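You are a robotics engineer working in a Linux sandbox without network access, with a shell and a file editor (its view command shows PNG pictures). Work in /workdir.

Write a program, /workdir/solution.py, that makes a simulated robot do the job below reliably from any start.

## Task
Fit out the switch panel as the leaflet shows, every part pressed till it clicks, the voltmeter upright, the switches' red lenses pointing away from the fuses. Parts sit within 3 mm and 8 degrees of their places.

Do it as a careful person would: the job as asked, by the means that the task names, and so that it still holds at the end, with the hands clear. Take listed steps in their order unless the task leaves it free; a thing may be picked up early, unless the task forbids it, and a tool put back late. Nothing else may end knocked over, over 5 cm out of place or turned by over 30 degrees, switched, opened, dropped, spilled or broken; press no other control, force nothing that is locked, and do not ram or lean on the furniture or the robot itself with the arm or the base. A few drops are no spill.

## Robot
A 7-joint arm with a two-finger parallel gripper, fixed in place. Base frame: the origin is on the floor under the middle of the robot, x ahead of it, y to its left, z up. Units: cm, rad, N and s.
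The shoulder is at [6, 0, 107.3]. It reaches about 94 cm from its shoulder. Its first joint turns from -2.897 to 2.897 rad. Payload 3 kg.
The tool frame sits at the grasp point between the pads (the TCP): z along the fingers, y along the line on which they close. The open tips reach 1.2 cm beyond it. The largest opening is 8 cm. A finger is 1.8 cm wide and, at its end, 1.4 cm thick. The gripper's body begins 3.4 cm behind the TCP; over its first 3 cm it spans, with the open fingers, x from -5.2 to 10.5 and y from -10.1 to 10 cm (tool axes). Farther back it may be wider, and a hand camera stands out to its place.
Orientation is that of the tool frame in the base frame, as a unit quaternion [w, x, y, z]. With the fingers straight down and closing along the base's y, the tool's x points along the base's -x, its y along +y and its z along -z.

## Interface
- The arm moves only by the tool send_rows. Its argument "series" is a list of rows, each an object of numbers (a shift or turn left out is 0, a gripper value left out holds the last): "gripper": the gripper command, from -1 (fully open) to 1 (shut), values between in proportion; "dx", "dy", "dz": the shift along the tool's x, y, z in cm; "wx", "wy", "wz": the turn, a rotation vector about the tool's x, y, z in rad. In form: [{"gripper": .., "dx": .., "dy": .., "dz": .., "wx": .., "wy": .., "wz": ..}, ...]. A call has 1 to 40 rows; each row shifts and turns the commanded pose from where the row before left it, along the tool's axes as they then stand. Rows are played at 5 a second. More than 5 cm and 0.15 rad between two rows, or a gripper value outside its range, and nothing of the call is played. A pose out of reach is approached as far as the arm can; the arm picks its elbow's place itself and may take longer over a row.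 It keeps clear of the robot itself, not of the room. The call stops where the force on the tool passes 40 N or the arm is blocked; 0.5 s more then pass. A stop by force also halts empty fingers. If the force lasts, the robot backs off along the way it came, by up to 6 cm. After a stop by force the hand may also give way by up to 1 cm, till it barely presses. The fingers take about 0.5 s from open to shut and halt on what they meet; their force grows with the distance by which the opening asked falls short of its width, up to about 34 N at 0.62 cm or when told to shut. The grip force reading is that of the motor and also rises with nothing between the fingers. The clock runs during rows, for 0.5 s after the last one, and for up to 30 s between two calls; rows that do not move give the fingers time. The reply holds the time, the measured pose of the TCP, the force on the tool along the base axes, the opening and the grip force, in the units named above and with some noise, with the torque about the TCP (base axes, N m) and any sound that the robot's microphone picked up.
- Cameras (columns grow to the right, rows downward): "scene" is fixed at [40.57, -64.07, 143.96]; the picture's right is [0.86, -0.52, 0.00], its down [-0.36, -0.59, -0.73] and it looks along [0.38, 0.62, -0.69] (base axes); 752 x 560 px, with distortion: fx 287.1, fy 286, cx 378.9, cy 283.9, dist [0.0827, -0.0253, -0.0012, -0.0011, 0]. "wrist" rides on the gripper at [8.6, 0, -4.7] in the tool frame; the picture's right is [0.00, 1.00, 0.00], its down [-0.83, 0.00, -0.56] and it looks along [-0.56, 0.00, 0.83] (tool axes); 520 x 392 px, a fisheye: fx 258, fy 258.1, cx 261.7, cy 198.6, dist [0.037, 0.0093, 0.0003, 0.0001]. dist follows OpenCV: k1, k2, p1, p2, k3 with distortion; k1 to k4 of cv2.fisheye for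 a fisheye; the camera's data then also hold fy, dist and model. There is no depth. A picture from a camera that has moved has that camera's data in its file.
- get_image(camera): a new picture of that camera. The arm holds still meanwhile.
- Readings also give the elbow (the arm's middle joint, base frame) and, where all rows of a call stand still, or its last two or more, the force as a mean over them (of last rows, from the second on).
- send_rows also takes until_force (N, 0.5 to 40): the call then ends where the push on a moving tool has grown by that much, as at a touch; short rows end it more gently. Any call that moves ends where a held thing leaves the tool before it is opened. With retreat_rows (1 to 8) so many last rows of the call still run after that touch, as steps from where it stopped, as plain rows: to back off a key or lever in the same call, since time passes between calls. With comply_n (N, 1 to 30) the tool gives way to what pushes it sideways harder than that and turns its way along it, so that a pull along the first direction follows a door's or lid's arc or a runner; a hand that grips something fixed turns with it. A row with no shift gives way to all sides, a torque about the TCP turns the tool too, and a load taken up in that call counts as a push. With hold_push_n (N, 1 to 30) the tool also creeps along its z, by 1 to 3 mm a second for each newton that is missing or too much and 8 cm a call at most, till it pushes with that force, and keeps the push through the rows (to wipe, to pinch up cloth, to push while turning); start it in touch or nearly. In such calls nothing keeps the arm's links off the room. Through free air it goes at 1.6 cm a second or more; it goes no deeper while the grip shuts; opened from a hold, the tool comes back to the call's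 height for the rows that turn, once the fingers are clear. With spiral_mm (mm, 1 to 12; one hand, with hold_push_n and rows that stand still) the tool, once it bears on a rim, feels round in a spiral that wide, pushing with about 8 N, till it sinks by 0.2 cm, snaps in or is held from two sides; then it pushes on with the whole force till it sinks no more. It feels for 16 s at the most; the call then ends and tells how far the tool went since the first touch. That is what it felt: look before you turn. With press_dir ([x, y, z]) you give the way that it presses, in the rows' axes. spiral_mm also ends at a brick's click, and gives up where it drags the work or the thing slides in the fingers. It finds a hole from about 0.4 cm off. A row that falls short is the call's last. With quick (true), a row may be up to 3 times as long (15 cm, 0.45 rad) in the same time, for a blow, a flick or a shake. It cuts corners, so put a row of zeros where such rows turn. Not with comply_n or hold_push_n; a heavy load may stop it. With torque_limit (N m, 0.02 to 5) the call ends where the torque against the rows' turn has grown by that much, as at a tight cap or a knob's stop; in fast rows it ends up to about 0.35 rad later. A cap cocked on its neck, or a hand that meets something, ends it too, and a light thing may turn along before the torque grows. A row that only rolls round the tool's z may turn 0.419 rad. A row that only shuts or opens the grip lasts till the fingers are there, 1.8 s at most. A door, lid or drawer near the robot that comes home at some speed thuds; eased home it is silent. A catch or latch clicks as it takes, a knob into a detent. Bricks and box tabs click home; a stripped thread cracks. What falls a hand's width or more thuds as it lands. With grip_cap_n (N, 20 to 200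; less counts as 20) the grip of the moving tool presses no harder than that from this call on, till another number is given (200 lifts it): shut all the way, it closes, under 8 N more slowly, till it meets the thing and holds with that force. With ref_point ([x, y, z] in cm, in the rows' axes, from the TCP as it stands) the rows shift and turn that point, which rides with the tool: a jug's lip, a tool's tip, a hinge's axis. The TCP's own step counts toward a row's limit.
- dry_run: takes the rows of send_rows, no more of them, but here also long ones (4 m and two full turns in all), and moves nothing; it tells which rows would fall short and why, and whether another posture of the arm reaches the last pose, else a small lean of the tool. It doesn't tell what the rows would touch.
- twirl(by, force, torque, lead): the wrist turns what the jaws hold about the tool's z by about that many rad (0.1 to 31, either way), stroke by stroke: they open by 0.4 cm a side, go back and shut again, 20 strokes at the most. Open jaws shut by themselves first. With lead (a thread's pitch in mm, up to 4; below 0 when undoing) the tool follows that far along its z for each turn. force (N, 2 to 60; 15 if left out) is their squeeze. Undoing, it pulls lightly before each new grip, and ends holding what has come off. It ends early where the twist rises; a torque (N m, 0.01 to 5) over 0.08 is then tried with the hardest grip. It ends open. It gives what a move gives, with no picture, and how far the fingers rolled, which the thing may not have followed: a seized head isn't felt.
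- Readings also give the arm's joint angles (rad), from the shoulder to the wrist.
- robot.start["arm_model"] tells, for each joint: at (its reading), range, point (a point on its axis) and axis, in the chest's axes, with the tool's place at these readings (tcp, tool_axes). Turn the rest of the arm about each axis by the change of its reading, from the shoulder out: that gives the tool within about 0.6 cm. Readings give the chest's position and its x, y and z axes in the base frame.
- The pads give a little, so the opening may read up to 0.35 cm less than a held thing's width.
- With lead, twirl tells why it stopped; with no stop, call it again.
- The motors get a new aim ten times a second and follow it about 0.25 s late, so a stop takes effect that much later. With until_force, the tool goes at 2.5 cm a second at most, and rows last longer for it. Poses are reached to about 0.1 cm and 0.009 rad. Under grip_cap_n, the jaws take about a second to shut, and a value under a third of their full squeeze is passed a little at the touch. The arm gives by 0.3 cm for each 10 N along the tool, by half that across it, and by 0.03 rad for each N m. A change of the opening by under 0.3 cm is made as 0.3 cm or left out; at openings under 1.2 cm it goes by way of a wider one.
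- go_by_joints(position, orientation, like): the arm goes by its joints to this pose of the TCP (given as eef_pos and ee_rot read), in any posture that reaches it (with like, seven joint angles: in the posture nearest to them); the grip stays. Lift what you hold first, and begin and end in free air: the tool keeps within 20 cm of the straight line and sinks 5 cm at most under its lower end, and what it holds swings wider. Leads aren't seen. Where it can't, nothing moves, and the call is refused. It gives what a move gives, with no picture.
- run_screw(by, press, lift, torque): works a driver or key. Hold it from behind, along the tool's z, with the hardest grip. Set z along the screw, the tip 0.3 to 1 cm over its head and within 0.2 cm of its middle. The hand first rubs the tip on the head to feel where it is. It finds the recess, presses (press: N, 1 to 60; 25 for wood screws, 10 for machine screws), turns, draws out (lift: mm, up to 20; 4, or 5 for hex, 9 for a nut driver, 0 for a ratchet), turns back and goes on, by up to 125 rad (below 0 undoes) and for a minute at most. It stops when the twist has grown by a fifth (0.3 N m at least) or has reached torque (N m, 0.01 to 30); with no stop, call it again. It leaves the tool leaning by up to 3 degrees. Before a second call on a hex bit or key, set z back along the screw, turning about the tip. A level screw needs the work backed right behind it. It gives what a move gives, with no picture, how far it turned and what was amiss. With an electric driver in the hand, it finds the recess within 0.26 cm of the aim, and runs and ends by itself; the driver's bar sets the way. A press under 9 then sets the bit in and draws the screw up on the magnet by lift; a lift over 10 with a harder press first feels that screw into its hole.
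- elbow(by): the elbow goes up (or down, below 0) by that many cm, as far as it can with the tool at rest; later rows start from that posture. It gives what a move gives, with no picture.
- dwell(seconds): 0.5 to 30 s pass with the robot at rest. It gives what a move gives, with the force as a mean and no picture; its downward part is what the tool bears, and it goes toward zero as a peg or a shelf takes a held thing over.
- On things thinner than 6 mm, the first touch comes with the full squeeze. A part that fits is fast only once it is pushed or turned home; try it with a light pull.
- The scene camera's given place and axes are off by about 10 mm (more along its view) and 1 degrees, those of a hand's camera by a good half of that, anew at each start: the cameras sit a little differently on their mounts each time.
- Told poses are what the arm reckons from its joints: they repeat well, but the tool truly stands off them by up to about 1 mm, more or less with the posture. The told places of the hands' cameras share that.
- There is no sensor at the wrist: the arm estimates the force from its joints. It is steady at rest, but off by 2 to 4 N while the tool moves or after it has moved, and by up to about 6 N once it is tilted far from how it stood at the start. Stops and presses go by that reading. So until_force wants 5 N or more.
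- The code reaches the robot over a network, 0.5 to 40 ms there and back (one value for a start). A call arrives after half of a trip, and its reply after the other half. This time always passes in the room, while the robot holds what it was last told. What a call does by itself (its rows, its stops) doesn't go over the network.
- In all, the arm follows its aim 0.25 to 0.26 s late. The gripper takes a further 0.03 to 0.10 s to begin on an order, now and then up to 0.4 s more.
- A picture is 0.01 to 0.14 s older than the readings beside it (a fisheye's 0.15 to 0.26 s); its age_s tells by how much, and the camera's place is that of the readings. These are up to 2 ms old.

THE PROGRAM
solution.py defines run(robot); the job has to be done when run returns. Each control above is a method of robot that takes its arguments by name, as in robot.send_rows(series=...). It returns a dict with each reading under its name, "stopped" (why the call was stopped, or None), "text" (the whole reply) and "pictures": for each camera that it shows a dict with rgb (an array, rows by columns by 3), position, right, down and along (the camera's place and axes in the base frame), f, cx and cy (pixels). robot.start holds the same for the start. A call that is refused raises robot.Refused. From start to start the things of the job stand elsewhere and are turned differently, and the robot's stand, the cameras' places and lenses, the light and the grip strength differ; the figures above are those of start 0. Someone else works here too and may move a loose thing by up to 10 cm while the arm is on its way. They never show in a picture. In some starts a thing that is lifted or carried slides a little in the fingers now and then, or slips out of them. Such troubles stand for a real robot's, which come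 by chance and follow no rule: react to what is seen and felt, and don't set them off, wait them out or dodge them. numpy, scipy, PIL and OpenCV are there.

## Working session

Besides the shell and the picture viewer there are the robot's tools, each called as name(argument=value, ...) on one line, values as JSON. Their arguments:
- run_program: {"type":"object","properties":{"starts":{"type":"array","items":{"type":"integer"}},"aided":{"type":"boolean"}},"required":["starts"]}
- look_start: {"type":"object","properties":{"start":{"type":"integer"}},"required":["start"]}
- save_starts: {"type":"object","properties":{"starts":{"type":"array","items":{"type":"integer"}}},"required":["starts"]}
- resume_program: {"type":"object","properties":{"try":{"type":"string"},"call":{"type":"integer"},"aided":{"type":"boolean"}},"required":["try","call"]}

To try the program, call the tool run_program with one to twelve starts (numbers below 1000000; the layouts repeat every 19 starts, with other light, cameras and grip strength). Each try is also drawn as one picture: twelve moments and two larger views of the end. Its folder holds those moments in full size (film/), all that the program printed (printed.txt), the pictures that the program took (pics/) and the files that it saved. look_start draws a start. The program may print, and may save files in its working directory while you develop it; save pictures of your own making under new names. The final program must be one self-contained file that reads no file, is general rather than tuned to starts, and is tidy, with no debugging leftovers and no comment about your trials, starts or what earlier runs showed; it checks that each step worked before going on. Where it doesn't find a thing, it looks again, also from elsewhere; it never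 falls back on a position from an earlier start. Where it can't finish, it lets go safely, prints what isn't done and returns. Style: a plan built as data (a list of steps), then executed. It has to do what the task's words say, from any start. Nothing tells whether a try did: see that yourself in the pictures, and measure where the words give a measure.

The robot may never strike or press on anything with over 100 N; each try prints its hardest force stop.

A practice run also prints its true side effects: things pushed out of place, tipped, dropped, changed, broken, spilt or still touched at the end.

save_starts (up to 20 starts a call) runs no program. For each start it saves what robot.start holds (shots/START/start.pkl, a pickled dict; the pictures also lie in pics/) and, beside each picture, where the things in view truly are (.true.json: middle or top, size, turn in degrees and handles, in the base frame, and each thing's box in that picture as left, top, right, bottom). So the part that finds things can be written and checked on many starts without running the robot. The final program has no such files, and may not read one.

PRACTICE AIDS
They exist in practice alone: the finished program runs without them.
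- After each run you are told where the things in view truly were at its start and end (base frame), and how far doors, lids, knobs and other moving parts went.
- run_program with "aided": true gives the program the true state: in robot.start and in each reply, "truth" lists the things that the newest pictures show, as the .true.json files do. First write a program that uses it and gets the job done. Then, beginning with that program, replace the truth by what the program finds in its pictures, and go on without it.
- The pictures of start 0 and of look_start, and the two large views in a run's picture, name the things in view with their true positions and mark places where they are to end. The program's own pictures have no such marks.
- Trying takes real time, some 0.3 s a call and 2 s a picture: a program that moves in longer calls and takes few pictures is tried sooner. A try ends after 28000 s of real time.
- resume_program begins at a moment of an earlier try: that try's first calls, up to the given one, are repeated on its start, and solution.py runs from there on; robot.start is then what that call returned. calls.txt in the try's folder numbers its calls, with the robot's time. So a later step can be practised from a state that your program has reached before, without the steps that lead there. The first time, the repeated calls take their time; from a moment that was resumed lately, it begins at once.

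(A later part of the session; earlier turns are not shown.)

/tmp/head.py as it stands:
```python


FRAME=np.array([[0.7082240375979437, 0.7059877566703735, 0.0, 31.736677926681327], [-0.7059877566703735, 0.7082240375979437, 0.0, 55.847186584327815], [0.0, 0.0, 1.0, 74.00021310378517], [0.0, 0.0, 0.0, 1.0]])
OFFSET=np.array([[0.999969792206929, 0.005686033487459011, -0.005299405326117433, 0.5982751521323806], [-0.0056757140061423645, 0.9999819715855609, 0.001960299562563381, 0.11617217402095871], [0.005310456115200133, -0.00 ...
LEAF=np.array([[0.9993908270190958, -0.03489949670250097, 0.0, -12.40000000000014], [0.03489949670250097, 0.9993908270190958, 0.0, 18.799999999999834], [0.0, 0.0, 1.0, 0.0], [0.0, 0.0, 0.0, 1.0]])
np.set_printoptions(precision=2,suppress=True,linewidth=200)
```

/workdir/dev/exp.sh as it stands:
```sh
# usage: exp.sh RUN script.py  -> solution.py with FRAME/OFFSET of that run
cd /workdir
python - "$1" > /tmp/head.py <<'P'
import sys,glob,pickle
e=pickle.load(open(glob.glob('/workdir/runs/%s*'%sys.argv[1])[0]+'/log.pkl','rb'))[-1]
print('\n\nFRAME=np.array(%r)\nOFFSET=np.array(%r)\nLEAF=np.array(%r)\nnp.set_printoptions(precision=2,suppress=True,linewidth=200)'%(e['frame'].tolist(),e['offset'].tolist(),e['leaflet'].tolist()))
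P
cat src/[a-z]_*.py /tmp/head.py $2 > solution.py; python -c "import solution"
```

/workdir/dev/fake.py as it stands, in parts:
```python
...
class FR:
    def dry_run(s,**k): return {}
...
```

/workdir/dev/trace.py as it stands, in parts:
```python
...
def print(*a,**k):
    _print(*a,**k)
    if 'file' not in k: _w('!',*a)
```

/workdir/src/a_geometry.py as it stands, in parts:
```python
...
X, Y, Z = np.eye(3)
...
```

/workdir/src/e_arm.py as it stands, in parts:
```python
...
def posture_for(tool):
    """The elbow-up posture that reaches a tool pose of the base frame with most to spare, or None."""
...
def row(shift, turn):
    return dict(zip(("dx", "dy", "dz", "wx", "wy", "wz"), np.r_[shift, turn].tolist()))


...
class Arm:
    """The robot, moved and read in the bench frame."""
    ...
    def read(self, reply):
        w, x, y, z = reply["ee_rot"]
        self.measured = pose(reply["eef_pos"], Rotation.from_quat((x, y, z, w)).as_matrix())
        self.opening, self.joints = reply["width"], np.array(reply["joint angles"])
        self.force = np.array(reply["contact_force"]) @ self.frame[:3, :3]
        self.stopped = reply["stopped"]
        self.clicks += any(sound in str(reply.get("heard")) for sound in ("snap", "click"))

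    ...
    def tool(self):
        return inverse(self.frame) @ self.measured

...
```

run_program(starts=[13,0,2,4,5,9,10,11,12,14], aided=true)

```text
start 13: the program ran to its end; ended at 910 s after 666 calls; force stops 0; side effects: none; picture: runs/039_start13/film.png
truly, at the start (base frame, cm): battery voltmeter middle [41.4, 26.6, 75.4], turned -57.0 degrees; round charger middle [30.1, 41.7, 75.7], turned -177.0 degrees; yellow rocker switch middle [71.7, 23.2, 75.2], turned 107.0 degrees; green rocker switch middle [53.6, 26.3, 75.2], turned -98.0 degrees; white rocker switch middle [80.9, 33.6, 75.2], turned 137.0 degrees; orange blade fuse middle [37.0, 46.2, 74.3], turned -112.0 degrees; red blade fuse middle [36.1, 33.1, 74.3], turned -82.0 degrees; blue blade fuse middle [68.8, 41.8, 74.3], turned -81.0 degrees; clear fuse cover middle [58.9, 14.7, 75.2], turned -70.0 degrees; black dust cap middle [30.3, 58.5, 75.0], turned -64.0 degrees; swivel spout middle [22.1, 53.9, 79.3], turned -45.0 degrees; red inlet valve middle [19.8, 59.4, 76.0], turned -45.0 degrees; yellow outlet valve middle [16.3, 62.9, 76.0], turned -45.0 degrees; switch panel fascia middle [56.6, 38.2, 78.2], turned -45.0 degrees; black riser middle [26.9, 67.9, 76.6], turned -45.0 degrees
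truly, at the end (base frame, cm): white rocker switch middle [63.4, 34.8, 77.9], turned -44.0 degrees; orange blade fuse middle [34.2, 48.5, 74.3], turned 93.0 degrees; clear fuse cover middle [58.9, 14.7, 75.2], turned -70.0 degrees; black dust cap middle [30.3, 58.5, 75.0], turned -64.0 degrees; swivel spout middle [22.1, 53.9, 79.3], turned -45.0 degrees; red inlet valve middle [19.8, 59.4, 76.0], turned -45.0 degrees; black riser middle [26.9, 67.9, 76.6], turned -45.0 degrees; switch panel fascia middle [56.6, 38.2, 78.2], turned -45.0 degrees; yellow outlet valve middle [16.3, 62.9, 76.0], turned -45.0 degrees; leaflet middle [64.0, 65.3, 87.3], turned -47.0 degrees
Setback: the orange fuse doesn't enter its seat.
Setback: the orange fuse doesn't enter its seat.
Setback: the orange fuse doesn't enter its seat.
Setback: the arm fell short of its goal.
Setback: the arm fell short of its goal.
Setback: the orange fuse doesn't enter its seat.
Not done: fit the orange fuse, fit the dust cap, fit the fuse cover, inspect the panel
unfitted ['orange fuse', 'dust cap', 'fuse cover'] calls 666 cpu 100

start 0: the program ran to its end; ended at 1617 s after 1072 calls; force stops 0; side effects: none; picture: runs/039_start0/film.png
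truly, at the start (base frame, cm): battery voltmeter middle [59.3, 11.9, 75.4], turned 42.0 degrees; round charger middle [82.1, -19.3, 75.7], turned 61.0 degrees; yellow rocker switch middle [55.4, -27.6, 75.2], turned 167.0 degrees; green rocker switch middle [73.7, -24.6, 75.2], turned -94.0 degrees; white rocker switch middle [73.6, -35.2, 75.2], turned -147.0 degrees; orange blade fuse middle [86.4, -27.3, 74.3], turned -141.0 degrees; red blade fuse middle [68.2, 16.6, 74.3], turned 170.0 degrees; blue blade fuse middle [68.2, -25.1, 74.3], turned 25.0 degrees; clear fuse cover middle [57.2, -14.4, 75.2], turned -46.0 degrees; black dust cap middle [84.1, -9.0, 75.0], turned 6.0 degrees; swivel spout middle [58.7, 27.5, 79.3], turned -90.0 degrees; switch panel fascia middle [72.0, -8.0, 78.2], turned -90.0 degrees
truly, at the end (base frame, cm): yellow rocker switch middle [55.4, -27.6, 75.2], turned 167.0 degrees; green rocker switch middle [73.7, -24.6, 75.2], turned -94.0 degrees; white rocker switch middle [73.6, -35.2, 75.2], turned -147.0 degrees; orange blade fuse middle [86.4, -27.3, 74.3], turned -141.0 degrees; red blade fuse middle [68.2, 16.6, 74.3], turned 170.0 degrees; clear fuse cover middle [57.2, -14.4, 75.2], turned -46.0 degrees; walnut wedge middle [70.7, -47.5, 75.1], turned 0.0 degrees; walnut wedge middle [79.7, -47.5, 75.1], turned 0.0 degrees; black divider middle [75.0, -53.5, 77.6], turned 0.0 degrees; birch side panel middle [75.0, -59.0, 79.5], turned 0.0 degrees; switch panel fascia middle [72.0, -8.0, 78.2], turned -90.0 degrees; birch side panel middle [75.0, -64.5, 79.5], turned 0.0 degrees; leaflet middle [101.5, -12.9, 87.3], turned -92.0 degrees; oak guard rail middle [59.5, -68.0, 74.4], turned -90.0 degrees
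Setback: there is no way to take the white switch.
Setback: there is no way to take the white switch.
Setback: there is no way to take the white switch.
Setback: there is no way to take the white switch.
Setback: there is no way to take the white switch.
Setback: there is no way to take the white switch.
Not done: fit the white switch, fit the green switch, fit the yellow switch, fit the blue fuse, fit the red fuse, fit the orange fuse, fit the dust cap, fit the fuse cover, inspect the panel
unfitted ['white switch', 'green switch', 'yellow switch', 'blue fuse', 'red fuse', 'orange fuse', 'dust cap', 'fuse cover'] calls 1072 cpu 732

start 2: the program ran to its end; ended at 891 s after 629 calls; force stops 0; side effects: none; picture: runs/039_start2/film.png
truly, at the start (base frame, cm): battery voltmeter middle [68.3, 25.1, 75.4], turned -53.0 degrees; round charger middle [85.2, 3.8, 75.7], turned 140.0 degrees; yellow rocker switch middle [72.3, -25.1, 75.2], turned 103.0 degrees; green rocker switch middle [54.1, -0.7, 75.2], turned -86.0 degrees; white rocker switch middle [56.2, -22.6, 75.2], turned 30.0 degrees; orange blade fuse middle [83.8, -5.1, 74.3], turned 149.0 degrees; red blade fuse middle [70.6, 13.1, 74.3], turned -59.0 degrees; blue blade fuse middle [84.1, -18.5, 74.3], turned -93.0 degrees; clear fuse cover middle [57.5, -16.0, 75.2], turned 3.0 degrees; black dust cap middle [80.2, 16.9, 75.0], turned -153.0 degrees
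truly, at the end (base frame, cm): battery voltmeter middle [74.8, 3.3, 77.7], turned -90.0 degrees; yellow rocker switch middle [74.4, -2.3, 77.9], turned -90.0 degrees; green rocker switch middle [74.4, -6.3, 77.9], turned -90.0 degrees; white rocker switch middle [74.4, -10.3, 77.9], turned -90.0 degrees; orange blade fuse middle [68.6, -2.2, 79.4], turned -91.0 degrees; red blade fuse middle [68.6, -6.3, 79.4], turned 90.0 degrees; blue blade fuse middle [68.6, -10.3, 79.4], turned 90.0 degrees; clear fuse cover middle [68.7, -6.9, 80.0], turned -90.0 degrees; black dust cap middle [69.6, 3.3, 79.4], turned -155.0 degrees; switch panel fascia middle [72.0, -3.1, 78.2], turned -90.0 degrees; leaflet middle [100.4, 1.1, 87.3], turned -93.0 degrees; walnut wedge middle [70.7, -42.5, 75.1], turned 0.0 degrees; swivel spout middle [58.7, 32.5, 79.3], turned -90.0 degrees
Setback: the fuse cover doesn't click.
Setback: the fuse cover doesn't click.
Setback: the fuse cover doesn't click.
Setback: the fuse cover doesn't click.
Setback: the fuse cover doesn't click.
Setback: the fuse cover doesn't click.
Not done: fit the fuse cover, inspect the panel
unfitted ['fuse cover'] calls 629 cpu 78

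start 4: the program ran to its end; ended at 672 s after 504 calls; force stops 2, the hardest at 40 N; side effects: none; picture: runs/039_start4/film.png
truly, at the start (base frame, cm): battery voltmeter middle [30.3, 72.7, 75.4], turned -41.0 degrees; round charger middle [8.1, 68.6, 75.7], turned 113.0 degrees; yellow rocker switch middle [43.7, 37.4, 75.2], turned -92.0 degrees; green rocker switch middle [26.1, 38.5, 75.2], turned 122.0 degrees; white rocker switch middle [39.3, 62.1, 75.3], turned 78.0 degrees; orange blade fuse middle [35.2, 31.1, 74.3], turned 43.0 degrees; red blade fuse middle [24.3, 43.7, 74.3], turned 152.0 degrees; blue blade fuse middle [19.1, 69.3, 74.3], turned -144.0 degrees; clear fuse cover middle [50.6, 60.4, 75.2], turned 42.0 degrees; black dust cap middle [14.7, 47.1, 75.0], turned -172.0 degrees; swivel spout middle [-2.7, 71.6, 79.3], turned -45.0 degrees; red inlet valve middle [-5.0, 77.1, 76.0], turned -45.0 degrees
truly, at the end (base frame, cm): battery voltmeter middle [29.1, 62.3, 77.7], turned -45.0 degrees; round charger middle [25.5, 58.6, 77.5], turned -47.0 degrees; yellow rocker switch middle [32.7, 57.9, 79.2], turned -45.0 degrees; green rocker switch middle [35.7, 55.3, 77.9], turned -45.0 degrees; white rocker switch middle [38.6, 52.4, 77.9], turned -45.0 degrees; orange blade fuse middle [35.2, 31.1, 74.3], turned 43.0 degrees; red blade fuse middle [24.3, 43.7, 74.3], turned 152.0 degrees; blue blade fuse middle [19.1, 69.3, 74.3], turned -144.0 degrees; clear fuse cover middle [50.6, 60.4, 75.2], turned 42.0 degrees; black dust cap middle [14.7, 47.1, 75.0], turned -172.0 degrees; switch panel fascia middle [31.8, 55.8, 78.2], turned -45.0 degrees; leaflet middle [40.7, 85.2, 87.3], turned -44.0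 degrees; swivel spout middle [-2.7, 71.6, 79.3], turned -45.0 degrees; walnut wedge middle [58.8, 27.0, 75.1], turned 45.0 degrees; walnut wedge middle [65.2, 33.4, 75.1], turned 45.0 degrees; black riser middle [2.1, 85.6, 76.6], turned -45.0 degrees
Setback: the arm was stopped on its way (stopped in row 6: the held thing left the tool; the commanded pose is now the measured one).
Setback: the arm was stopped on its way (stopped in row 10: the held thing left the tool; the commanded pose is now the measured one).
Setback: the fingers closed to 0.0 cm on the yellow switch.
Setback: the fingers closed to 0.0 cm on the yellow switch.
Setback: the fingers closed to 0.0 cm on the yellow switch.
Setback: the fingers closed to 0.0 cm on the yellow switch.
Setback: the fingers closed to 1.3 cm on the yellow switch.
Not done: fit the yellow switch, fit the blue fuse, fit the red fuse, fit the orange fuse, fit the dust cap, fit the fuse cover, inspect the panel
unfitted ['yellow switch', 'blue fuse', 'red fuse', 'orange fuse', 'dust cap', 'fuse cover'] calls 504 cpu 104

start 5: the program ran to its end; ended at 658 s after 472 calls; force stops 0; side effects: none; picture: runs/039_start5/film.png
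truly, at the start (base frame, cm): battery voltmeter middle [36.8, 62.2, 75.4], turned 39.0 degrees; round charger middle [18.3, 48.1, 75.7], turned 67.0 degrees; yellow rocker switch middle [49.3, 18.3, 75.2], turned 159.0 degrees; green rocker switch middle [61.2, 28.1, 75.2], turned 131.0 degrees; white rocker switch middle [67.0, 33.5, 75.2], turned -47.0 degrees; orange blade fuse middle [42.4, 72.1, 74.3], turned 117.0 degrees; red blade fuse middle [51.8, 53.6, 74.3], turned 179.0 degrees; blue blade fuse middle [57.1, 18.7, 74.3], turned 44.0 degrees; clear fuse cover middle [33.4, 29.0, 75.2], turned 127.0 degrees; black dust cap middle [28.3, 55.3, 75.0], turned 70.0 degrees; swivel spout middle [11.4, 57.4, 79.3], turned -45.0 degrees; red inlet valve middle [9.2, 62.9, 76.0], turned -45.0 degrees; yellow outlet valve middle [5.6, 66.5, 76.0], turned -45.0 degrees; black riser middle [16.2, 71.4, 76.6], turned -45.0 degrees; switch panel fascia middle [45.9, 41.7, 78.2], turned -45.0 degrees
truly, at the end (base frame, cm): battery voltmeter middle [43.3, 48.1, 77.7], turned -45.0 degrees; yellow rocker switch middle [47.1, 43.9, 77.9], turned -45.0 degrees; green rocker switch middle [49.9, 41.1, 77.9], turned -45.0 degrees; white rocker switch middle [52.7, 38.3, 77.9], turned -45.0 degrees; orange blade fuse middle [43.0, 39.8, 79.5], turned -45.0 degrees; red blade fuse middle [45.8, 37.0, 79.5], turned -44.0 degrees; blue blade fuse middle [48.6, 34.2, 79.5], turned 135.0 degrees; clear fuse cover middle [45.8, 37.0, 79.6], turned -45.0 degrees; black dust cap middle [39.6, 44.4, 79.4], turned 68.0 degrees; switch panel fascia middle [45.9, 41.7, 78.2], turned -45.0 degrees; leaflet middle [71.3, 59.5, 87.3], turned -31.0 degrees; swivel spout middle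 [11.4, 57.4, 79.3], turned -45.0 degrees; walnut wedge middle [73.0, 12.9, 75.1], turned 45.0 degrees; walnut wedge middle [79.3, 19.3, 75.1], turned 45.0 degrees
The panel is fitted out.
unfitted [] calls 472 cpu 67

start 9: the program ran to its end; ended at 762 s after 546 calls; force stops 0; side effects: none; picture: runs/039_start9/film.png
truly, at the start (base frame, cm): battery voltmeter middle [67.6, 20.0, 75.4], turned -8.0 degrees; round charger middle [86.7, -11.3, 75.7], turned -152.0 degrees; yellow rocker switch middle [59.4, -15.7, 75.2], turned -76.0 degrees; green rocker switch middle [71.3, -34.0, 75.2], turned -30.0 degrees; white rocker switch middle [81.2, -27.6, 75.2], turned 151.0 degrees; orange blade fuse middle [66.6, -28.6, 74.3], turned -175.0 degrees; red blade fuse middle [56.6, -10.0, 74.3], turned -158.0 degrees; blue blade fuse middle [76.5, 14.1, 74.3], turned 78.0 degrees; clear fuse cover middle [60.7, -38.1, 75.2], turned 130.0 degrees; black dust cap middle [84.1, 2.6, 75.0], turned 55.0 degrees
truly, at the end (base frame, cm): battery voltmeter middle [74.7, -1.7, 77.7], turned -90.0 degrees; yellow rocker switch middle [74.4, -7.3, 77.9], turned -90.0 degrees; green rocker switch middle [74.4, -11.3, 77.9], turned -90.0 degrees; white rocker switch middle [74.4, -15.3, 77.9], turned -90.0 degrees; orange blade fuse middle [68.6, -7.3, 79.5], turned 90.0 degrees; red blade fuse middle [68.6, -11.3, 79.5], turned 90.0 degrees; blue blade fuse middle [68.6, -15.2, 79.4], turned 90.0 degrees; clear fuse cover middle [68.6, -11.3, 79.6], turned 90.0 degrees; black dust cap middle [69.5, -1.7, 79.4], turned 50.0 degrees; switch panel fascia middle [72.0, -8.1, 78.2], turned -90.0 degrees; leaflet middle [101.4, -3.3, 87.3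], turned -91.0 degrees; swivel spout middle [58.7, 27.5, 79.3], turned -90.0 degrees; walnut wedge middle [70.7, -47.5, 75.1], turned 0.0 degrees; walnut wedge middle [79.7, -47.5, 75.1], turned 0.0 degrees
The panel is fitted out.
unfitted [] calls 546 cpu 83

start 10: the program ran to its end; ended at 691 s after 503 calls; force stops 0; side effects: none; picture: runs/039_start10/film.png
truly, at the start (base frame, cm): battery voltmeter middle [22.1, 49.9, 75.4], turned -166.0 degrees; round charger middle [39.3, 64.8, 75.7], turned 114.0 degrees; yellow rocker switch middle [54.8, 50.2, 75.2], turned -47.0 degrees; green rocker switch middle [74.5, 36.4, 75.2], turned 93.0 degrees; white rocker switch middle [66.7, 24.1, 75.2], turned -1.0 degrees; orange blade fuse middle [17.4, 53.5, 74.3], turned 173.0 degrees; red blade fuse middle [39.8, 58.2, 74.3], turned 7.0 degrees; blue blade fuse middle [55.3, 24.2, 74.3], turned 60.0 degrees; clear fuse cover middle [29.8, 56.4, 75.2], turned 174.0 degrees; black dust cap middle [19.9, 62.0, 75.0], turned 28.0 degrees; swivel spout middle [11.5, 57.4, 79.3], turned -45.0 degrees; red inlet valve middle [9.2, 62.9, 76.0], turned -45.0 degrees; yellow outlet valve middle [5.7, 66.5, 76.0], turned -45.0 degrees; black riser middle [16.3, 71.4, 76.6], turned -45.0 degrees
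truly, at the end (base frame, cm): battery voltmeter middle [43.3, 48.2, 77.7], turned -45.0 degrees; yellow rocker switch middle [47.0, 44.0, 77.9], turned -45.0 degrees; green rocker switch middle [49.9, 41.2, 77.9], turned -45.0 degrees; white rocker switch middle [52.7, 38.3, 77.9], turned -45.0 degrees; orange blade fuse middle [42.9, 39.9, 79.4], turned -45.0 degrees; red blade fuse middle [45.8, 37.0, 79.4], turned -45.0 degrees; blue blade fuse middle [48.6, 34.2, 79.5], turned -45.0 degrees; clear fuse cover middle [45.8, 37.1, 79.6], turned 135.0 degrees; black dust cap middle [39.6, 44.5, 79.4], turned 27.0 degrees; switch panel fascia middle [45.9, 41.7, 78.2], turned -45.0 degrees; leaflet middle [59.8, 68.3, 87.3], turned -51.0 degrees; swivel spout middle [11.5, 57.4, 79.3], turned -45.0 degrees; walnut wedge middle [73.0, 12.9, 75.1], turned 45.0 degrees; walnut wedge middle [79.3, 19.2, 75.1], turned 45.0 degrees
The panel is fitted out.
unfitted [] calls 503 cpu 72

start 11: the program ran to its end; ended at 758 s after 553 calls; force stops 0; side effects: none; picture: runs/039_start11/film.png
truly, at the start (base frame, cm): battery voltmeter middle [81.4, 18.6, 75.4], turned -43.0 degrees; round charger middle [79.1, 30.9, 75.7], turned 132.0 degrees; yellow rocker switch middle [80.9, -15.4, 75.2], turned -81.0 degrees; green rocker switch middle [58.5, -12.9, 75.2], turned -78.0 degrees; white rocker switch middle [85.9, -6.2, 75.2], turned -54.0 degrees; orange blade fuse middle [58.4, -3.1, 74.3], turned 116.0 degrees; red blade fuse middle [63.7, 22.1, 74.3], turned -46.0 degrees; blue blade fuse middle [59.9, 28.3, 74.3], turned 0.0 degrees; clear fuse cover middle [55.4, -24.8, 75.2], turned 111.0 degrees; black dust cap middle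 [53.1, 15.4, 75.0], turned 33.0 degrees; swivel spout middle [58.7, 37.5, 79.3], turned -90.0 degrees; red inlet valve middle [61.0, 43.0, 76.0], turned -90.0 degrees; yellow outlet valve middle [61.0, 48.0, 76.0], turned -90.0 degrees
truly, at the end (base frame, cm): battery voltmeter middle [74.7, 8.4, 77.7], turned -90.0 degrees; yellow rocker switch middle [74.4, 2.8, 77.9], turned -90.0 degrees; green rocker switch middle [74.4, -1.2, 77.9], turned -90.0 degrees; white rocker switch middle [74.4, -5.2, 77.9], turned -90.0 degrees; orange blade fuse middle [68.6, 2.9, 79.5], turned -90.0 degrees; red blade fuse middle [68.6, -1.2, 79.5], turned -91.0 degrees; blue blade fuse middle [68.6, -5.1, 79.4], turned 90.0 degrees; clear fuse cover middle [68.6, -1.2, 79.6], turned 89.0 degrees; black dust cap middle [69.5, 8.4, 79.4], turned 18.0 degrees; switch panel fascia middle [72.0, 2.0, 78.2], turned -90.0 degrees; leaflet middle [100.9, -2.6, 87.3], turned -93.0 degrees; swivel spout middle [58.7, 37.5, 79.3], turned -90.0 degrees; walnut wedge middle [70.7, -37.5, 75.1], turned 0.0 degrees; walnut wedge middle [79.7, -37.5, 75.1], turned 0.0 degrees
The panel is fitted out.
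unfitted [] calls 553 cpu 78

start 12: the program ran to its end; ended at 821 s after 602 calls; force stops 0; side effects: none; picture: runs/039_start12/film.png
truly, at the start (base frame, cm): battery voltmeter middle [34.5, 60.2, 75.4], turned -23.0 degrees; round charger middle [28.2, 67.6, 75.7], turned 106.0 degrees; yellow rocker switch middle [41.6, 19.9, 75.2], turned -109.0 degrees; green rocker switch middle [58.1, 45.7, 75.2], turned 133.0 degrees; white rocker switch middle [58.0, 26.0, 75.2], turned -128.0 degrees; orange blade fuse middle [55.5, 17.5, 74.3], turned -170.0 degrees; red blade fuse middle [25.8, 35.5, 74.3], turned 77.0 degrees; blue blade fuse middle [38.4, 67.7, 74.3], turned 148.0 degrees; clear fuse cover middle [44.7, 24.8, 75.2], turned -39.0 degrees; black dust cap middle [30.8, 30.6, 75.0], turned 2.0 degrees; swivel spout middle [11.5, 57.4, 79.3], turned -45.0 degrees; switch panel fascia middle [46.0, 41.7, 78.2], turned -45.0 degrees; red inlet valve middle [9.2, 62.9, 76.0], turned -45.0 degrees; black riser middle [16.3, 71.4, 76.6], turned -45.0 degrees
truly, at the end (base frame, cm): battery voltmeter middle [43.4, 48.1, 77.7], turned -45.0 degrees; yellow rocker switch middle [47.1, 43.9, 77.9], turned -46.0 degrees; green rocker switch middle [49.9, 41.1, 77.9], turned -45.0 degrees; white rocker switch middle [52.8, 38.3, 77.9], turned -45.0 degrees; orange blade fuse middle [43.0, 39.8, 79.4], turned -45.0 degrees; red blade fuse middle [45.8, 37.0, 79.5], turned -45.0 degrees; blue blade fuse middle [48.6, 34.2, 79.5], turned -45.0 degrees; clear fuse cover middle [45.8, 37.0, 79.6], turned -45.0 degrees; black dust cap middle [39.7, 44.4, 79.4], turned 14.0 degrees; switch panel fascia middle [46.0, 41.7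, 78.2], turned -45.0 degrees; leaflet middle [58.8, 66.9, 87.3], turned -48.0 degrees; swivel spout middle [11.5, 57.4, 79.3], turned -45.0 degrees; walnut wedge middle [73.0, 12.9, 75.1], turned 45.0 degrees; walnut wedge middle [79.3, 19.2, 75.1], turned 45.0 degrees
The panel is fitted out.
unfitted [] calls 602 cpu 102

start 14: the program ran to its end; ended at 751 s after 539 calls; force stops 0; side effects: none; picture: runs/039_start14/film.png
truly, at the start (base frame, cm): battery voltmeter middle [2.2, 57.6, 75.4], turned 12.0 degrees; round charger middle [-7.6, 58.5, 75.7], turned -8.0 degrees; yellow rocker switch middle [49.6, 58.4, 75.2], turned 100.0 degrees; green rocker switch middle [41.9, 53.8, 75.2], turned -24.0 degrees; white rocker switch middle [40.8, 46.4, 75.2], turned -4.0 degrees; orange blade fuse middle [33.3, 43.7, 74.3], turned 134.0 degrees; red blade fuse middle [11.8, 42.4, 74.3], turned 128.0 degrees; blue blade fuse middle [16.0, 72.8, 74.3], turned 95.0 degrees; clear fuse cover middle [25.8, 72.6, 75.2], turned 15.0 degrees; black dust cap middle [1.3, 49.1, 75.0], turned -151.0 degrees; swivel spout middle [-12.5, 48.7, 79.3], turned 0.0 degrees; switch panel fascia middle [23.0, 62.0, 78.2], turned 0.0 degrees; red inlet valve middle [-18.0, 51.0, 76.0], turned 0.0 degrees
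truly, at the end (base frame, cm): battery voltmeter middle [16.6, 64.7, 77.7], turned 0.0 degrees; yellow rocker switch middle [22.2, 64.4, 77.9], turned 0.0 degrees; green rocker switch middle [26.2, 64.4, 77.9], turned 0.0 degrees; white rocker switch middle [30.2, 64.4, 77.9], turned 0.0 degrees; orange blade fuse middle [22.3, 58.5, 79.5], turned 180.0 degrees; red blade fuse middle [26.3, 58.5, 79.4], turned 180.0 degrees; blue blade fuse middle [30.3, 58.5, 79.4], turned 180.0 degrees; clear fuse cover middle [26.2, 58.6, 79.6], turned 180.0 degrees; black dust cap middle [16.6, 59.5, 79.4], turned -179.0 degrees; switch panel fascia middle [23.0, 62.0, 78.2], turned 0.0 degrees; leaflet middle [13.3, 90.0, 87.3], turned 3.0 degrees; swivel spout middle [-12.5, 48.7, 79.3], turned 0.0 degrees; walnut wedge middle [62.5, 60.7, 75.1], turned 90.0 degrees; walnut wedge middle [62.5, 69.7, 75.1], turned 90.0 degrees
Setback: the arm was stopped on its way (stopped in row 5: the held thing left the tool; the commanded pose is now the measured one).
The panel is fitted out.
unfitted [] calls 539 cpu 69
```

```bash
cd /workdir; grep -h '^# poke ' runs/039_start{2,5,9,10,11,12,14}/trace.txt | cut -c1-62 | paste - - ; echo; awk '/approach orange/{f=1} f' runs/039_start13/trace.txt | grep -v '^   [0-9]\|^> ' | awk '/^# (spot|search|hold)/{printf "%s",$0; next} {print}' | sed 's/  */ /g' | cut -c1-150 | head -42
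```

```text
# poke 0 0 [0.02 0.03 0.04] [-0.04  0.03 -0.33] [ 0.2 -2.6 14.	# poke 0 0 [-0.01 -0.08 -0.03] [ 0.02  0.14 -0.37] [-0.6 -3.9 
# poke 0 0 [0.01 0.   0.11] [ 0.03 -0.   -0.31] [ 0.6  0.4 14.	# poke 0 0 [-0.03 -0.05  0.03] [ 0.06  0.01 -0.51] [-1.34 -2.9
# poke 0 0 [ 0.02 -0.    0.05] [ 0.02 -0.01 -0.54] [-0.42 -0.5	# poke 0 0 [-0.03  0.07  0.  ] [ 0.01  0.01 -0.49] [-3.89  0.0
# poke 0 0 [-0.05 -0.01  0.01] [-0.01  0.01 -0.4 ] [ 0.8 -3.8 	# poke 0 0 [ 0.01 -0.05 -0.  ] [ 0.01  0.07 -0.52] [ 0.29 -5.4
# poke 0 0 [ 0.09 -0.01 -0.01] [-0.01  0.03 -0.49] [ 1.3 -4.1 	# poke 0 0 [-0.03  0.06  0.09] [ 0.01 -0.01 -0.28] [ 0.28 -1.4
# poke 0 0 [-0.04  0.03  0.17] [ 0.02 -0.04 -0.28] [-1.27  0.7	# poke 0 0 [-0.06  0.03  0.01] [ 0.    0.   -0.24] [ 0.   -1.1
# poke 0 0 [-0.   -0.02  0.13] [-0.01  0.1  -0.1 ] [-3.7 -3.5 	# poke 0.15 0 [-0.15 -0.    0.14] [ 0.04  0.09 -0.54] [-3.1 -5
# poke 0 0 [-0.02 -0.02  0.06] [-0.01  0.01 -0.3 ] [ 1.1  0.8 	# poke 0 0 [0.01 0.04 0.09] [ 0.    0.   -0.04] [-0.2 -0.1 13.
# poke 0.15 0 [ 0.21 -0.05  0.06] [-0.01  0.    0.  ] [ 0.8  1	# poke -0.15 0 [-0.14  0.04  0.01] [ 0.02 -0.02 -0.24] [ 2.   
# poke 0 0 [-0.01  0.06  0.02] [-0.   -0.01 -0.51] [0.71 1.41 	# poke 0 0 [ 0.02  0.04 -0.13] [-0.02  0.02 -0.17] [ 2.26 -2.2
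# poke 0 0 [-0.    0.08  0.01] [-0.   -0.01 -0.45] [ 1.84 -4.8	# poke 0 0 [ 0.06  0.07 -0.07] [-0.02  0.02 -0.29] [ 1.2 -2.6 
# poke 0 0 [-0.03  0.02 -0.11] [ 0.05  0.01 -0.3 ] [-0.9 -2.1 	# poke 0 0 [-0.   -0.01 -0.05] [ 0.    0.04 -0.48] [ 0.3 -2.7 

# plan orange fuse stage w1.82 o3.22 rough False merit 4.8 pick [-160. 0. -0.] place [45. 0. -0.] at [-23.68 -8.68 0.2 ] hold [0. 1.04 1.9 ]
# spot orange fuse [sup 3.1 col 0.92 edge 0.80 exp 1.00] [-19.51 -8.18 0.24] yaw -67.0 true-est [0.02 0.07 0.06] tyaw -67 tilt 87
# skim 0.13 0.01
# plan orange fuse final w1.82 o3.22 rough False merit 1.2 pick [ 45. -45. -0.] place [90. 42. 0.] at [-0.8 -3.4 4.82] hold [0. 1.33 1.91]
# spot orange fuse [sup 2.7 col 0.93 edge 0.92 exp 1.00] [-22.99 -8.11 0.24] yaw 132.9 true-est [0.02 0.06 0.06] tyaw 132 tilt 87
# skim 0.13 0.01
# hold orange fuse [-0.83 -3.54 9.12] yaw 179.9 true-est [ 0.14 -0.06 -0.12] tyaw 180 tilt 3 
 [-0.83 -3.61 9. ] yaw 179.9 true-est [0.14 0.02 0. ] tyaw 180 tilt 3 0.51 [ 0. -0.07 0.11 -0.46]
! Setback: the orange fuse doesn't enter its seat.
# plan orange fuse final w1.82 o3.22 rough False merit 1.1 pick [ 43. -45. -0.] place [90. 42. 0.] at [-0.8 -3.4 4.82] hold [0. 1.33 1.91]
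# spot orange fuse [sup 2.8 col 0.92 edge 0.81 exp 1.00] [-23.01 -8.22 0.24] yaw 135.5 true-est [-0.02 0.1 0.06] tyaw 136 tilt 87
# skim 0.13 0.01
# hold orange fuse [-0.87 -3.3 9.16] yaw 180.0 true-est [ 0.18 -0.02 -0.16] tyaw 180 tilt 1 
 [-0.87 -3.33 9.06] yaw 180.0 true-est [ 0.18 0.01 -0.06] tyaw 180 tilt 1 0.41 [-0. -0.04 0.11 0.63]
! Setback: the orange fuse doesn't enter its seat.
# plan orange fuse final w1.82 o3.22 rough False merit 1.2 pick [ 45. -45. 0.] place [90. 42. -0.] at [-0.8 -3.4 4.82] hold [0. 1.33 1.91]
# spot orange fuse [sup 2.8 col 0.91 edge 0.92 exp 1.00] [-23.05 -8.3 0.24] yaw 135.6 true-est [-0.05 0.12 0.06] tyaw 136 tilt 87
# skim 0.13 -0.00
# hold orange fuse [-0.77 -3.38 9.1 ] yaw -180.0 true-est [ 0.08 -0.07 -0.1 ] tyaw 180 tilt 2 
 [-0.77 -3.43 9.04] yaw -180.0 true-est [ 0.08 -0.03 -0.04] tyaw 180 tilt 2 0.68 [ 0. -0.05 0.06 -0.05]
! Setback: the orange fuse doesn't enter its seat.
# plan orange fuse final w1.82 o3.22 rough False merit 1.3 pick [ 46. -45. -0.] place [90. 42. -0.] at [-0.8 -3.4 4.82] hold [0. 1.33 1.91]
# spot orange fuse [sup 2.7 col 0.91 edge 0.92 exp 1.00] [-23.09 -8.36 0.24] yaw 135.6 true-est [-0.01 0.03 0.06] tyaw 136 tilt 87
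# skim 0.13 0.02
# hold orange fuse [-0.78 -3.65 9.13] yaw 179.8 true-est [ 0.17 -0.02 -0.13] tyaw 180 tilt 3 
 [-0.78 -3.68 9.02] yaw 179.8 true-est [ 0.17 0.01 -0.02] tyaw 180 tilt 3 0.44 [ 0. -0.03 0.1 -0.03]
! Setback: the arm fell short of its goal.
# plan orange fuse final w1.82 o3.22 rough False merit 1.3 pick [ 46. -45. 0.] place [90. 42. -0.] at [-0.8 -3.4 4.82] hold [-0. 1.33 1.91]
# spot orange fuse [sup 2.6 col 0.93 edge 0.92 exp 1.00] [-23.04 -8.46 0.24] yaw 137.8 true-est [0. 0.06 0.06] tyaw 138 tilt 87
# skim 0.13 0.02
# hold orange fuse [-0.73 -3.4 8.96] yaw -179.9 true-est [ 0.19 -0.05 -0.06] tyaw 181 tilt 1 
 [-0.73 -3.45 8.9 ] yaw -179.9 true-est [ 0.19 -0. 0. ] tyaw 181 tilt 1 0.48 [-0. -0.06 0.08 0.79]
! Setback: the arm fell short of its goal.
# plan orange fuse final w1.82 o3.22 rough False merit 1.2 pick [ 48. -45. 0.] place [90. 42. -0.] at [-0.8 -3.4 4.82] hold [0. 1.33 1.91]
# spot orange fuse [sup 2.7 col 0.94 edge 1.00 exp 1.00] [-23.06 -8.45 0.24] yaw 138.2 true-est [-0.04 0.12 0.06] tyaw 138 tilt 87
# skim 0.13 -0.01
# hold orange fuse [-0.81 -3.51 9.17] yaw 179.9 true-est [ 0.13 -0.09 -0.07] tyaw 180 tilt 1 
 [-0.81 -3.6 9.14] yaw 179.9 true-est [ 0.13 0. -0.04] tyaw 180 tilt 1 0.68 [ 0. -0.11 0.05 0.85]
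! Setback: the orange fuse doesn't enter its seat.
! Not done: fit the orange fuse, fit the dust cap, fit the fuse cover, inspect the panel
! unfitted ['orange fuse', 'dust cap', 'fuse cover'] calls 666 cpu 100
```

```bash
cd /workdir; awk '/insert orange/{n++} n==1||n==4' runs/039_start13/trace.txt | grep -v '^      ' | awk '/^> insert/{k=0} k++<12' | cut -c1-170; grep -B3 -A12 'insert blue' runs/039_start13/trace.txt | grep -v '^      ' | cut -c1-120|head -14
```

```text
> insert orange fuse
   481 t708 r2 [-0.83 -4.88 10.17] F[-1.  -1.1 -0.6] w1.79  
   482 picture 42
# hold orange fuse 
   483 t709 r5 [-0.86 -4.87  8.54] F[-0.5 -1.9 -0.2] w1.79  
   484 t710 r1 [-0.72 -4.66  7.77] F[-0.7 -0.3  1.2] w1.79  
   485 t711 r1 [-0.72 -4.66  7.75] F[-0.9 -0.5  1. ] w1.79  
   486 t711 r1 [-0.72 -4.66  7.75] F[-0.8 -0.5  1. ] w1.79  
   487 t712 r1 [-0.72 -4.66  7.75] F[-0.8 -0.6  1. ] w1.79  
   488 t714 r12 [-0.74 -4.67  7.4 ] F[-0.8 -1.2  0.6] w1.79  
   489 t715 r5 [-0.74 -4.68  8.94] F[-0.1 -0.9 -1.9] w1.79  
! Setback: the orange fuse doesn't enter its seat.
> insert orange fuse
   583 t820 r2 [-0.79 -4.94 10.1 ] F[-0.2 -0.9  0.7] w1.79  
   584 picture 48
# hold orange fuse 
   585 t822 r5 [-0.8  -4.88  9.33] F[-0.9 -1.6  0.3] w1.79  
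   586 t822 r1 [-0.75 -4.71  8.6 ] F[-0.9 -0.5  0.2] w1.79  
   587 t823 r1 [-0.82 -4.65  8.28] F[-0.7 -1.1 -0.3] w1.79  
   588 t824 r1 [-0.81 -4.66  8.13] F[-0.9 -0.4  0.3] w1.79  
   589 t824 r1 [-0.79 -4.63  8.03] F[-1.3 -1.7  0.9] w1.79  
! Setback: the arm fell short of its goal.
> recover
> bring orange fuse
   382 t577 r3 [24.92 -2.98  1.65] F[-1.1 -1.8 -0.9] w1.79  
> bring blue fuse
   384 t584 r30 [ 7.14 -4.98  9.93] F[-1.7 -1.3 -1.6] w1.79  
> insert blue fuse
   385 t585 r2 [ 7.19 -4.9   9.97] F[-1.1 -0.9 -1.7] w1.79  
   386 picture 37
# hold blue fuse 
   387 t586 r5 [ 7.19 -4.83  7.6 ] F[-0.9 -0.4 -0.4] w1.79  
   388 t587 r1 [ 7.18 -4.84  7.61] F[-0.8 -0.4 -0.5] w1.79  
   389 t588 r1 [ 7.25 -4.74  7.65] F[-0.1 -0.4 -1. ] w1.79  
   390 t588 r1 [ 7.22 -4.74  7.63] F[-0.  -0.8 -1. ] w1.79  
   391 t590 r12 [ 7.17 -4.79  7.08] F[-1.4 -0.6  0.9] w1.79  stopped in row 7: the force on the tool changed by as much 
   392 t592 r8 [ 7.18 -4.8   7.08] F[-1.7 -1.1  1.1] w1.79  stopped in row 4: the force on the tool changed by as much a
   393 t593 r3 [ 7.19 -4.77  7.05] F[-1.6 -4.8  7.3] w1.79  
```

```bash
cd /workdir; sed -n '483,490p' runs/039_start13/calls.txt | cut -c1-300; cat > dev/x3.py <<'E'
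def run(robot):
    arm=Arm(robot); arm.frame=FRAME
    print(arm.tool[:3,3],arm.joints,robot.start.get('elbow'))
    po=posture_for(arm.measured); print(po.joints,po.spare)
    print(robot.dry_run(series=[row(-2.4*Z@arm.tool[:3,:3],0*X)])['text'])
    for k in range(3):
        o=robot.send_rows(series=[row(-0.3*Z@arm.tool[:3,:3],0*X)]*3); arm.read(o); print(arm.tool[:3,3],arm.joints,o['elbow'],[l for l in o['text'].split('\n') if ':' not in l or 'short' in l])
E
sh dev/exp.sh 039_start13 dev/x3.py
```

```text
483 709.2 s send_rows
484 709.9 s send_rows
485 710.6 s send_rows
486 711.4 s send_rows
487 712.1 s send_rows
488 713.8 s send_rows
489 715.4 s send_rows
490 715.5 s dry_run
```

resume_program(try="039_start13", call=584)

```text
start 13: the program ran to its end; ended at 823 s after 4 calls; force stops 0; side effects: blade fuse orange is still touched; picture: runs/040_start13/film.png
truly, at the start (base frame, cm): battery voltmeter middle [41.4, 26.6, 75.4], turned -57.0 degrees; round charger middle [30.1, 41.7, 75.7], turned -177.0 degrees; yellow rocker switch middle [71.7, 23.2, 75.2], turned 107.0 degrees; green rocker switch middle [53.6, 26.3, 75.2], turned -98.0 degrees; white rocker switch middle [80.9, 33.6, 75.2], turned 137.0 degrees; orange blade fuse middle [37.0, 46.2, 74.3], turned -112.0 degrees; red blade fuse middle [36.1, 33.1, 74.3], turned -82.0 degrees; blue blade fuse middle [68.8, 41.8, 74.3], turned -81.0 degrees; clear fuse cover middle [58.9, 14.7, 75.2], turned -70.0 degrees; black dust cap middle [30.3, 58.5, 75.0], turned -64.0 degrees; swivel spout middle [22.1, 53.9, 79.3], turned -45.0 degrees; red inlet valve middle [19.8, 59.4, 76.0], turned -45.0 degrees; yellow outlet valve middle [16.3, 62.9, 76.0], turned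 -45.0 degrees; switch panel fascia middle [56.6, 38.2, 78.2], turned -45.0 degrees; black riser middle [26.9, 67.9, 76.6], turned -45.0 degrees
truly, at the end (base frame, cm): battery voltmeter middle [53.9, 44.6, 77.7], turned -45.0 degrees; round charger middle [50.3, 40.9, 77.5], turned 136.0 degrees; yellow rocker switch middle [57.7, 40.4, 77.9], turned -45.0 degrees; green rocker switch middle [60.5, 37.6, 77.9], turned -45.0 degrees; white rocker switch middle [63.4, 34.8, 77.9], turned -44.0 degrees; orange blade fuse middle [53.6, 36.0, 81.8], turned 135.0 degrees; red blade fuse middle [56.5, 33.5, 79.4], turned 135.0 degrees; blue blade fuse middle [59.3, 30.7, 79.5], turned 135.0 degrees; clear fuse cover middle [58.9, 14.7, 75.2], turned -70.0 degrees; black dust cap middle [30.3, 58.5, 75.0], turned -64.0 degrees; switch panel fascia middle [56.6, 38.2, 78.2], turned -45.0 degrees; leaflet middle [64.0, 65.3, 87.3], turned -47.0 degrees; swivel spout middle [22.1, 53.9, 79.3], turned -45.0 degrees; walnut wedge middle [83.6, 9.3, 75.1], turned 45.0 degrees; red inlet valve middle [19.8, 59.4, 76.0], turned -45.0 degrees; black riser middle [26.9, 67.9, 76.6], turned -45.0 degrees
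[-0.79 -4.95 10.08] [ 0.3   0.57  0.33  2.43  0.01 -0.56 -0.27] [27.81, 9.6, 129.6]
[ 1.46  0.59 -0.73  2.18  2.39  0.36 -2.13] 0.31838385350932963
would fall short: row 1 (row 1: joint 6 at its end (1 is at the shoulder); short by 1.6 cm and 0.0 rad; another posture of the arm reaches the last pose)
[-0.75 -4.85  9.28] [ 0.31  0.6   0.32  2.42  0.   -0.58 -0.28] [28.4, 9.81, 128.99] []
[-0.74 -4.85  9.31] [ 0.28  0.6   0.35  2.42  0.03 -0.58 -0.31] [28.61, 9.51, 128.9] ['out of reach, approached as far as the arm can: row 1 (row 1: joint 6 at its end (1 is at the shoulder); short by 0.4 cm and 0.0 rad)']
[-0.74 -4.83  8.93] [ 0.28  0.61  0.35  2.41  0.03 -0.57 -0.31] [28.7, 9.5, 128.7] ['out of reach, approached as far as the arm can: row 3 (row 3: joint 6 at its end (1 is at the shoulder); short by 0.5 cm and 0.0 rad)']
```

```bash
cd /workdir; ls; wc -l src/*.py dev/*.py; cat dev/build.sh; cat dev/tr.sh; cat dev/exp.sh
```

```text
dev
pics
runs
shots
solution.py
src
start0
   203 src/a_geometry.py
   146 src/b_models.py
   184 src/c_view.py
   234 src/d_find.py
   253 src/e_arm.py
   191 src/f_plan.py
   376 src/g_job.py
    15 dev/align.py
    28 dev/ba.py
    95 dev/base.py
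    49 dev/collect.py
     9 dev/crop.py
    17 dev/dbgplan.py
    11 dev/e1.py
    14 dev/e10.py
    20 dev/e2.py
    27 dev/e3.py
    20 dev/e4.py
    18 dev/e5.py
    28 dev/e6.py
    16 dev/e7.py
    19 dev/e8.py
    14 dev/e9.py
     8 dev/evalcal.py
     8 dev/evalcal2.py
    24 dev/evalclose.py
    35 dev/evalodd.py
    25 dev/evalplan.py
    22 dev/evalsearch.py
    10 dev/fake.py
    13 dev/held.py
    42 dev/kin.py
    52 dev/lib.py
    16 dev/mont.py
    12 dev/ortho.py
     7 dev/sub.py
     9 dev/t1.py
    10 dev/t2.py
    38 dev/t3.py
    10 dev/t4.py
    24 dev/t5.py
    66 dev/trace.py
    27 dev/vis0.py
    15 dev/x1.py
    16 dev/x2.py
     7 dev/x3.py
  2483 total
cd /workdir; cat src/[a-z]_*.py dev/trace.py > solution.py; python -c "import solution"
# usage: tr.sh RUN 'from-pattern' N [all]
f=$(ls -d /workdir/runs/$1*|head -1)/trace.txt
if [ -n "$4" ]; then awk -v p="$2" '$0~p{f=1} f' $f | head -$3 | cut -c1-165
else awk -v p="$2" '$0~p{f=1} f' $f | grep -v '^   [0-9]' | grep -v '^> \(pick\|bring\|put_\|press\|insert\)' | awk '/^# (spot|search|hold)/{printf "%s",$0; next} {print}' | sed 's/  */ /g' | head -$3 | cut -c1-175; fi
# usage: exp.sh RUN script.py  -> solution.py with FRAME/OFFSET of that run
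cd /workdir
python - "$1" > /tmp/head.py <<'P'
import sys,glob,pickle
e=pickle.load(open(glob.glob('/workdir/runs/%s*'%sys.argv[1])[0]+'/log.pkl','rb'))[-1]
print('\n\nFRAME=np.array(%r)\nOFFSET=np.array(%r)\nLEAF=np.array(%r)\nnp.set_printoptions(precision=2,suppress=True,linewidth=200)'%(e['frame'].tolist(),e['offset'].tolist(),e['leaflet'].tolist()))
P
cat src/[a-z]_*.py /tmp/head.py $2 > solution.py; python -c "import solution"
```

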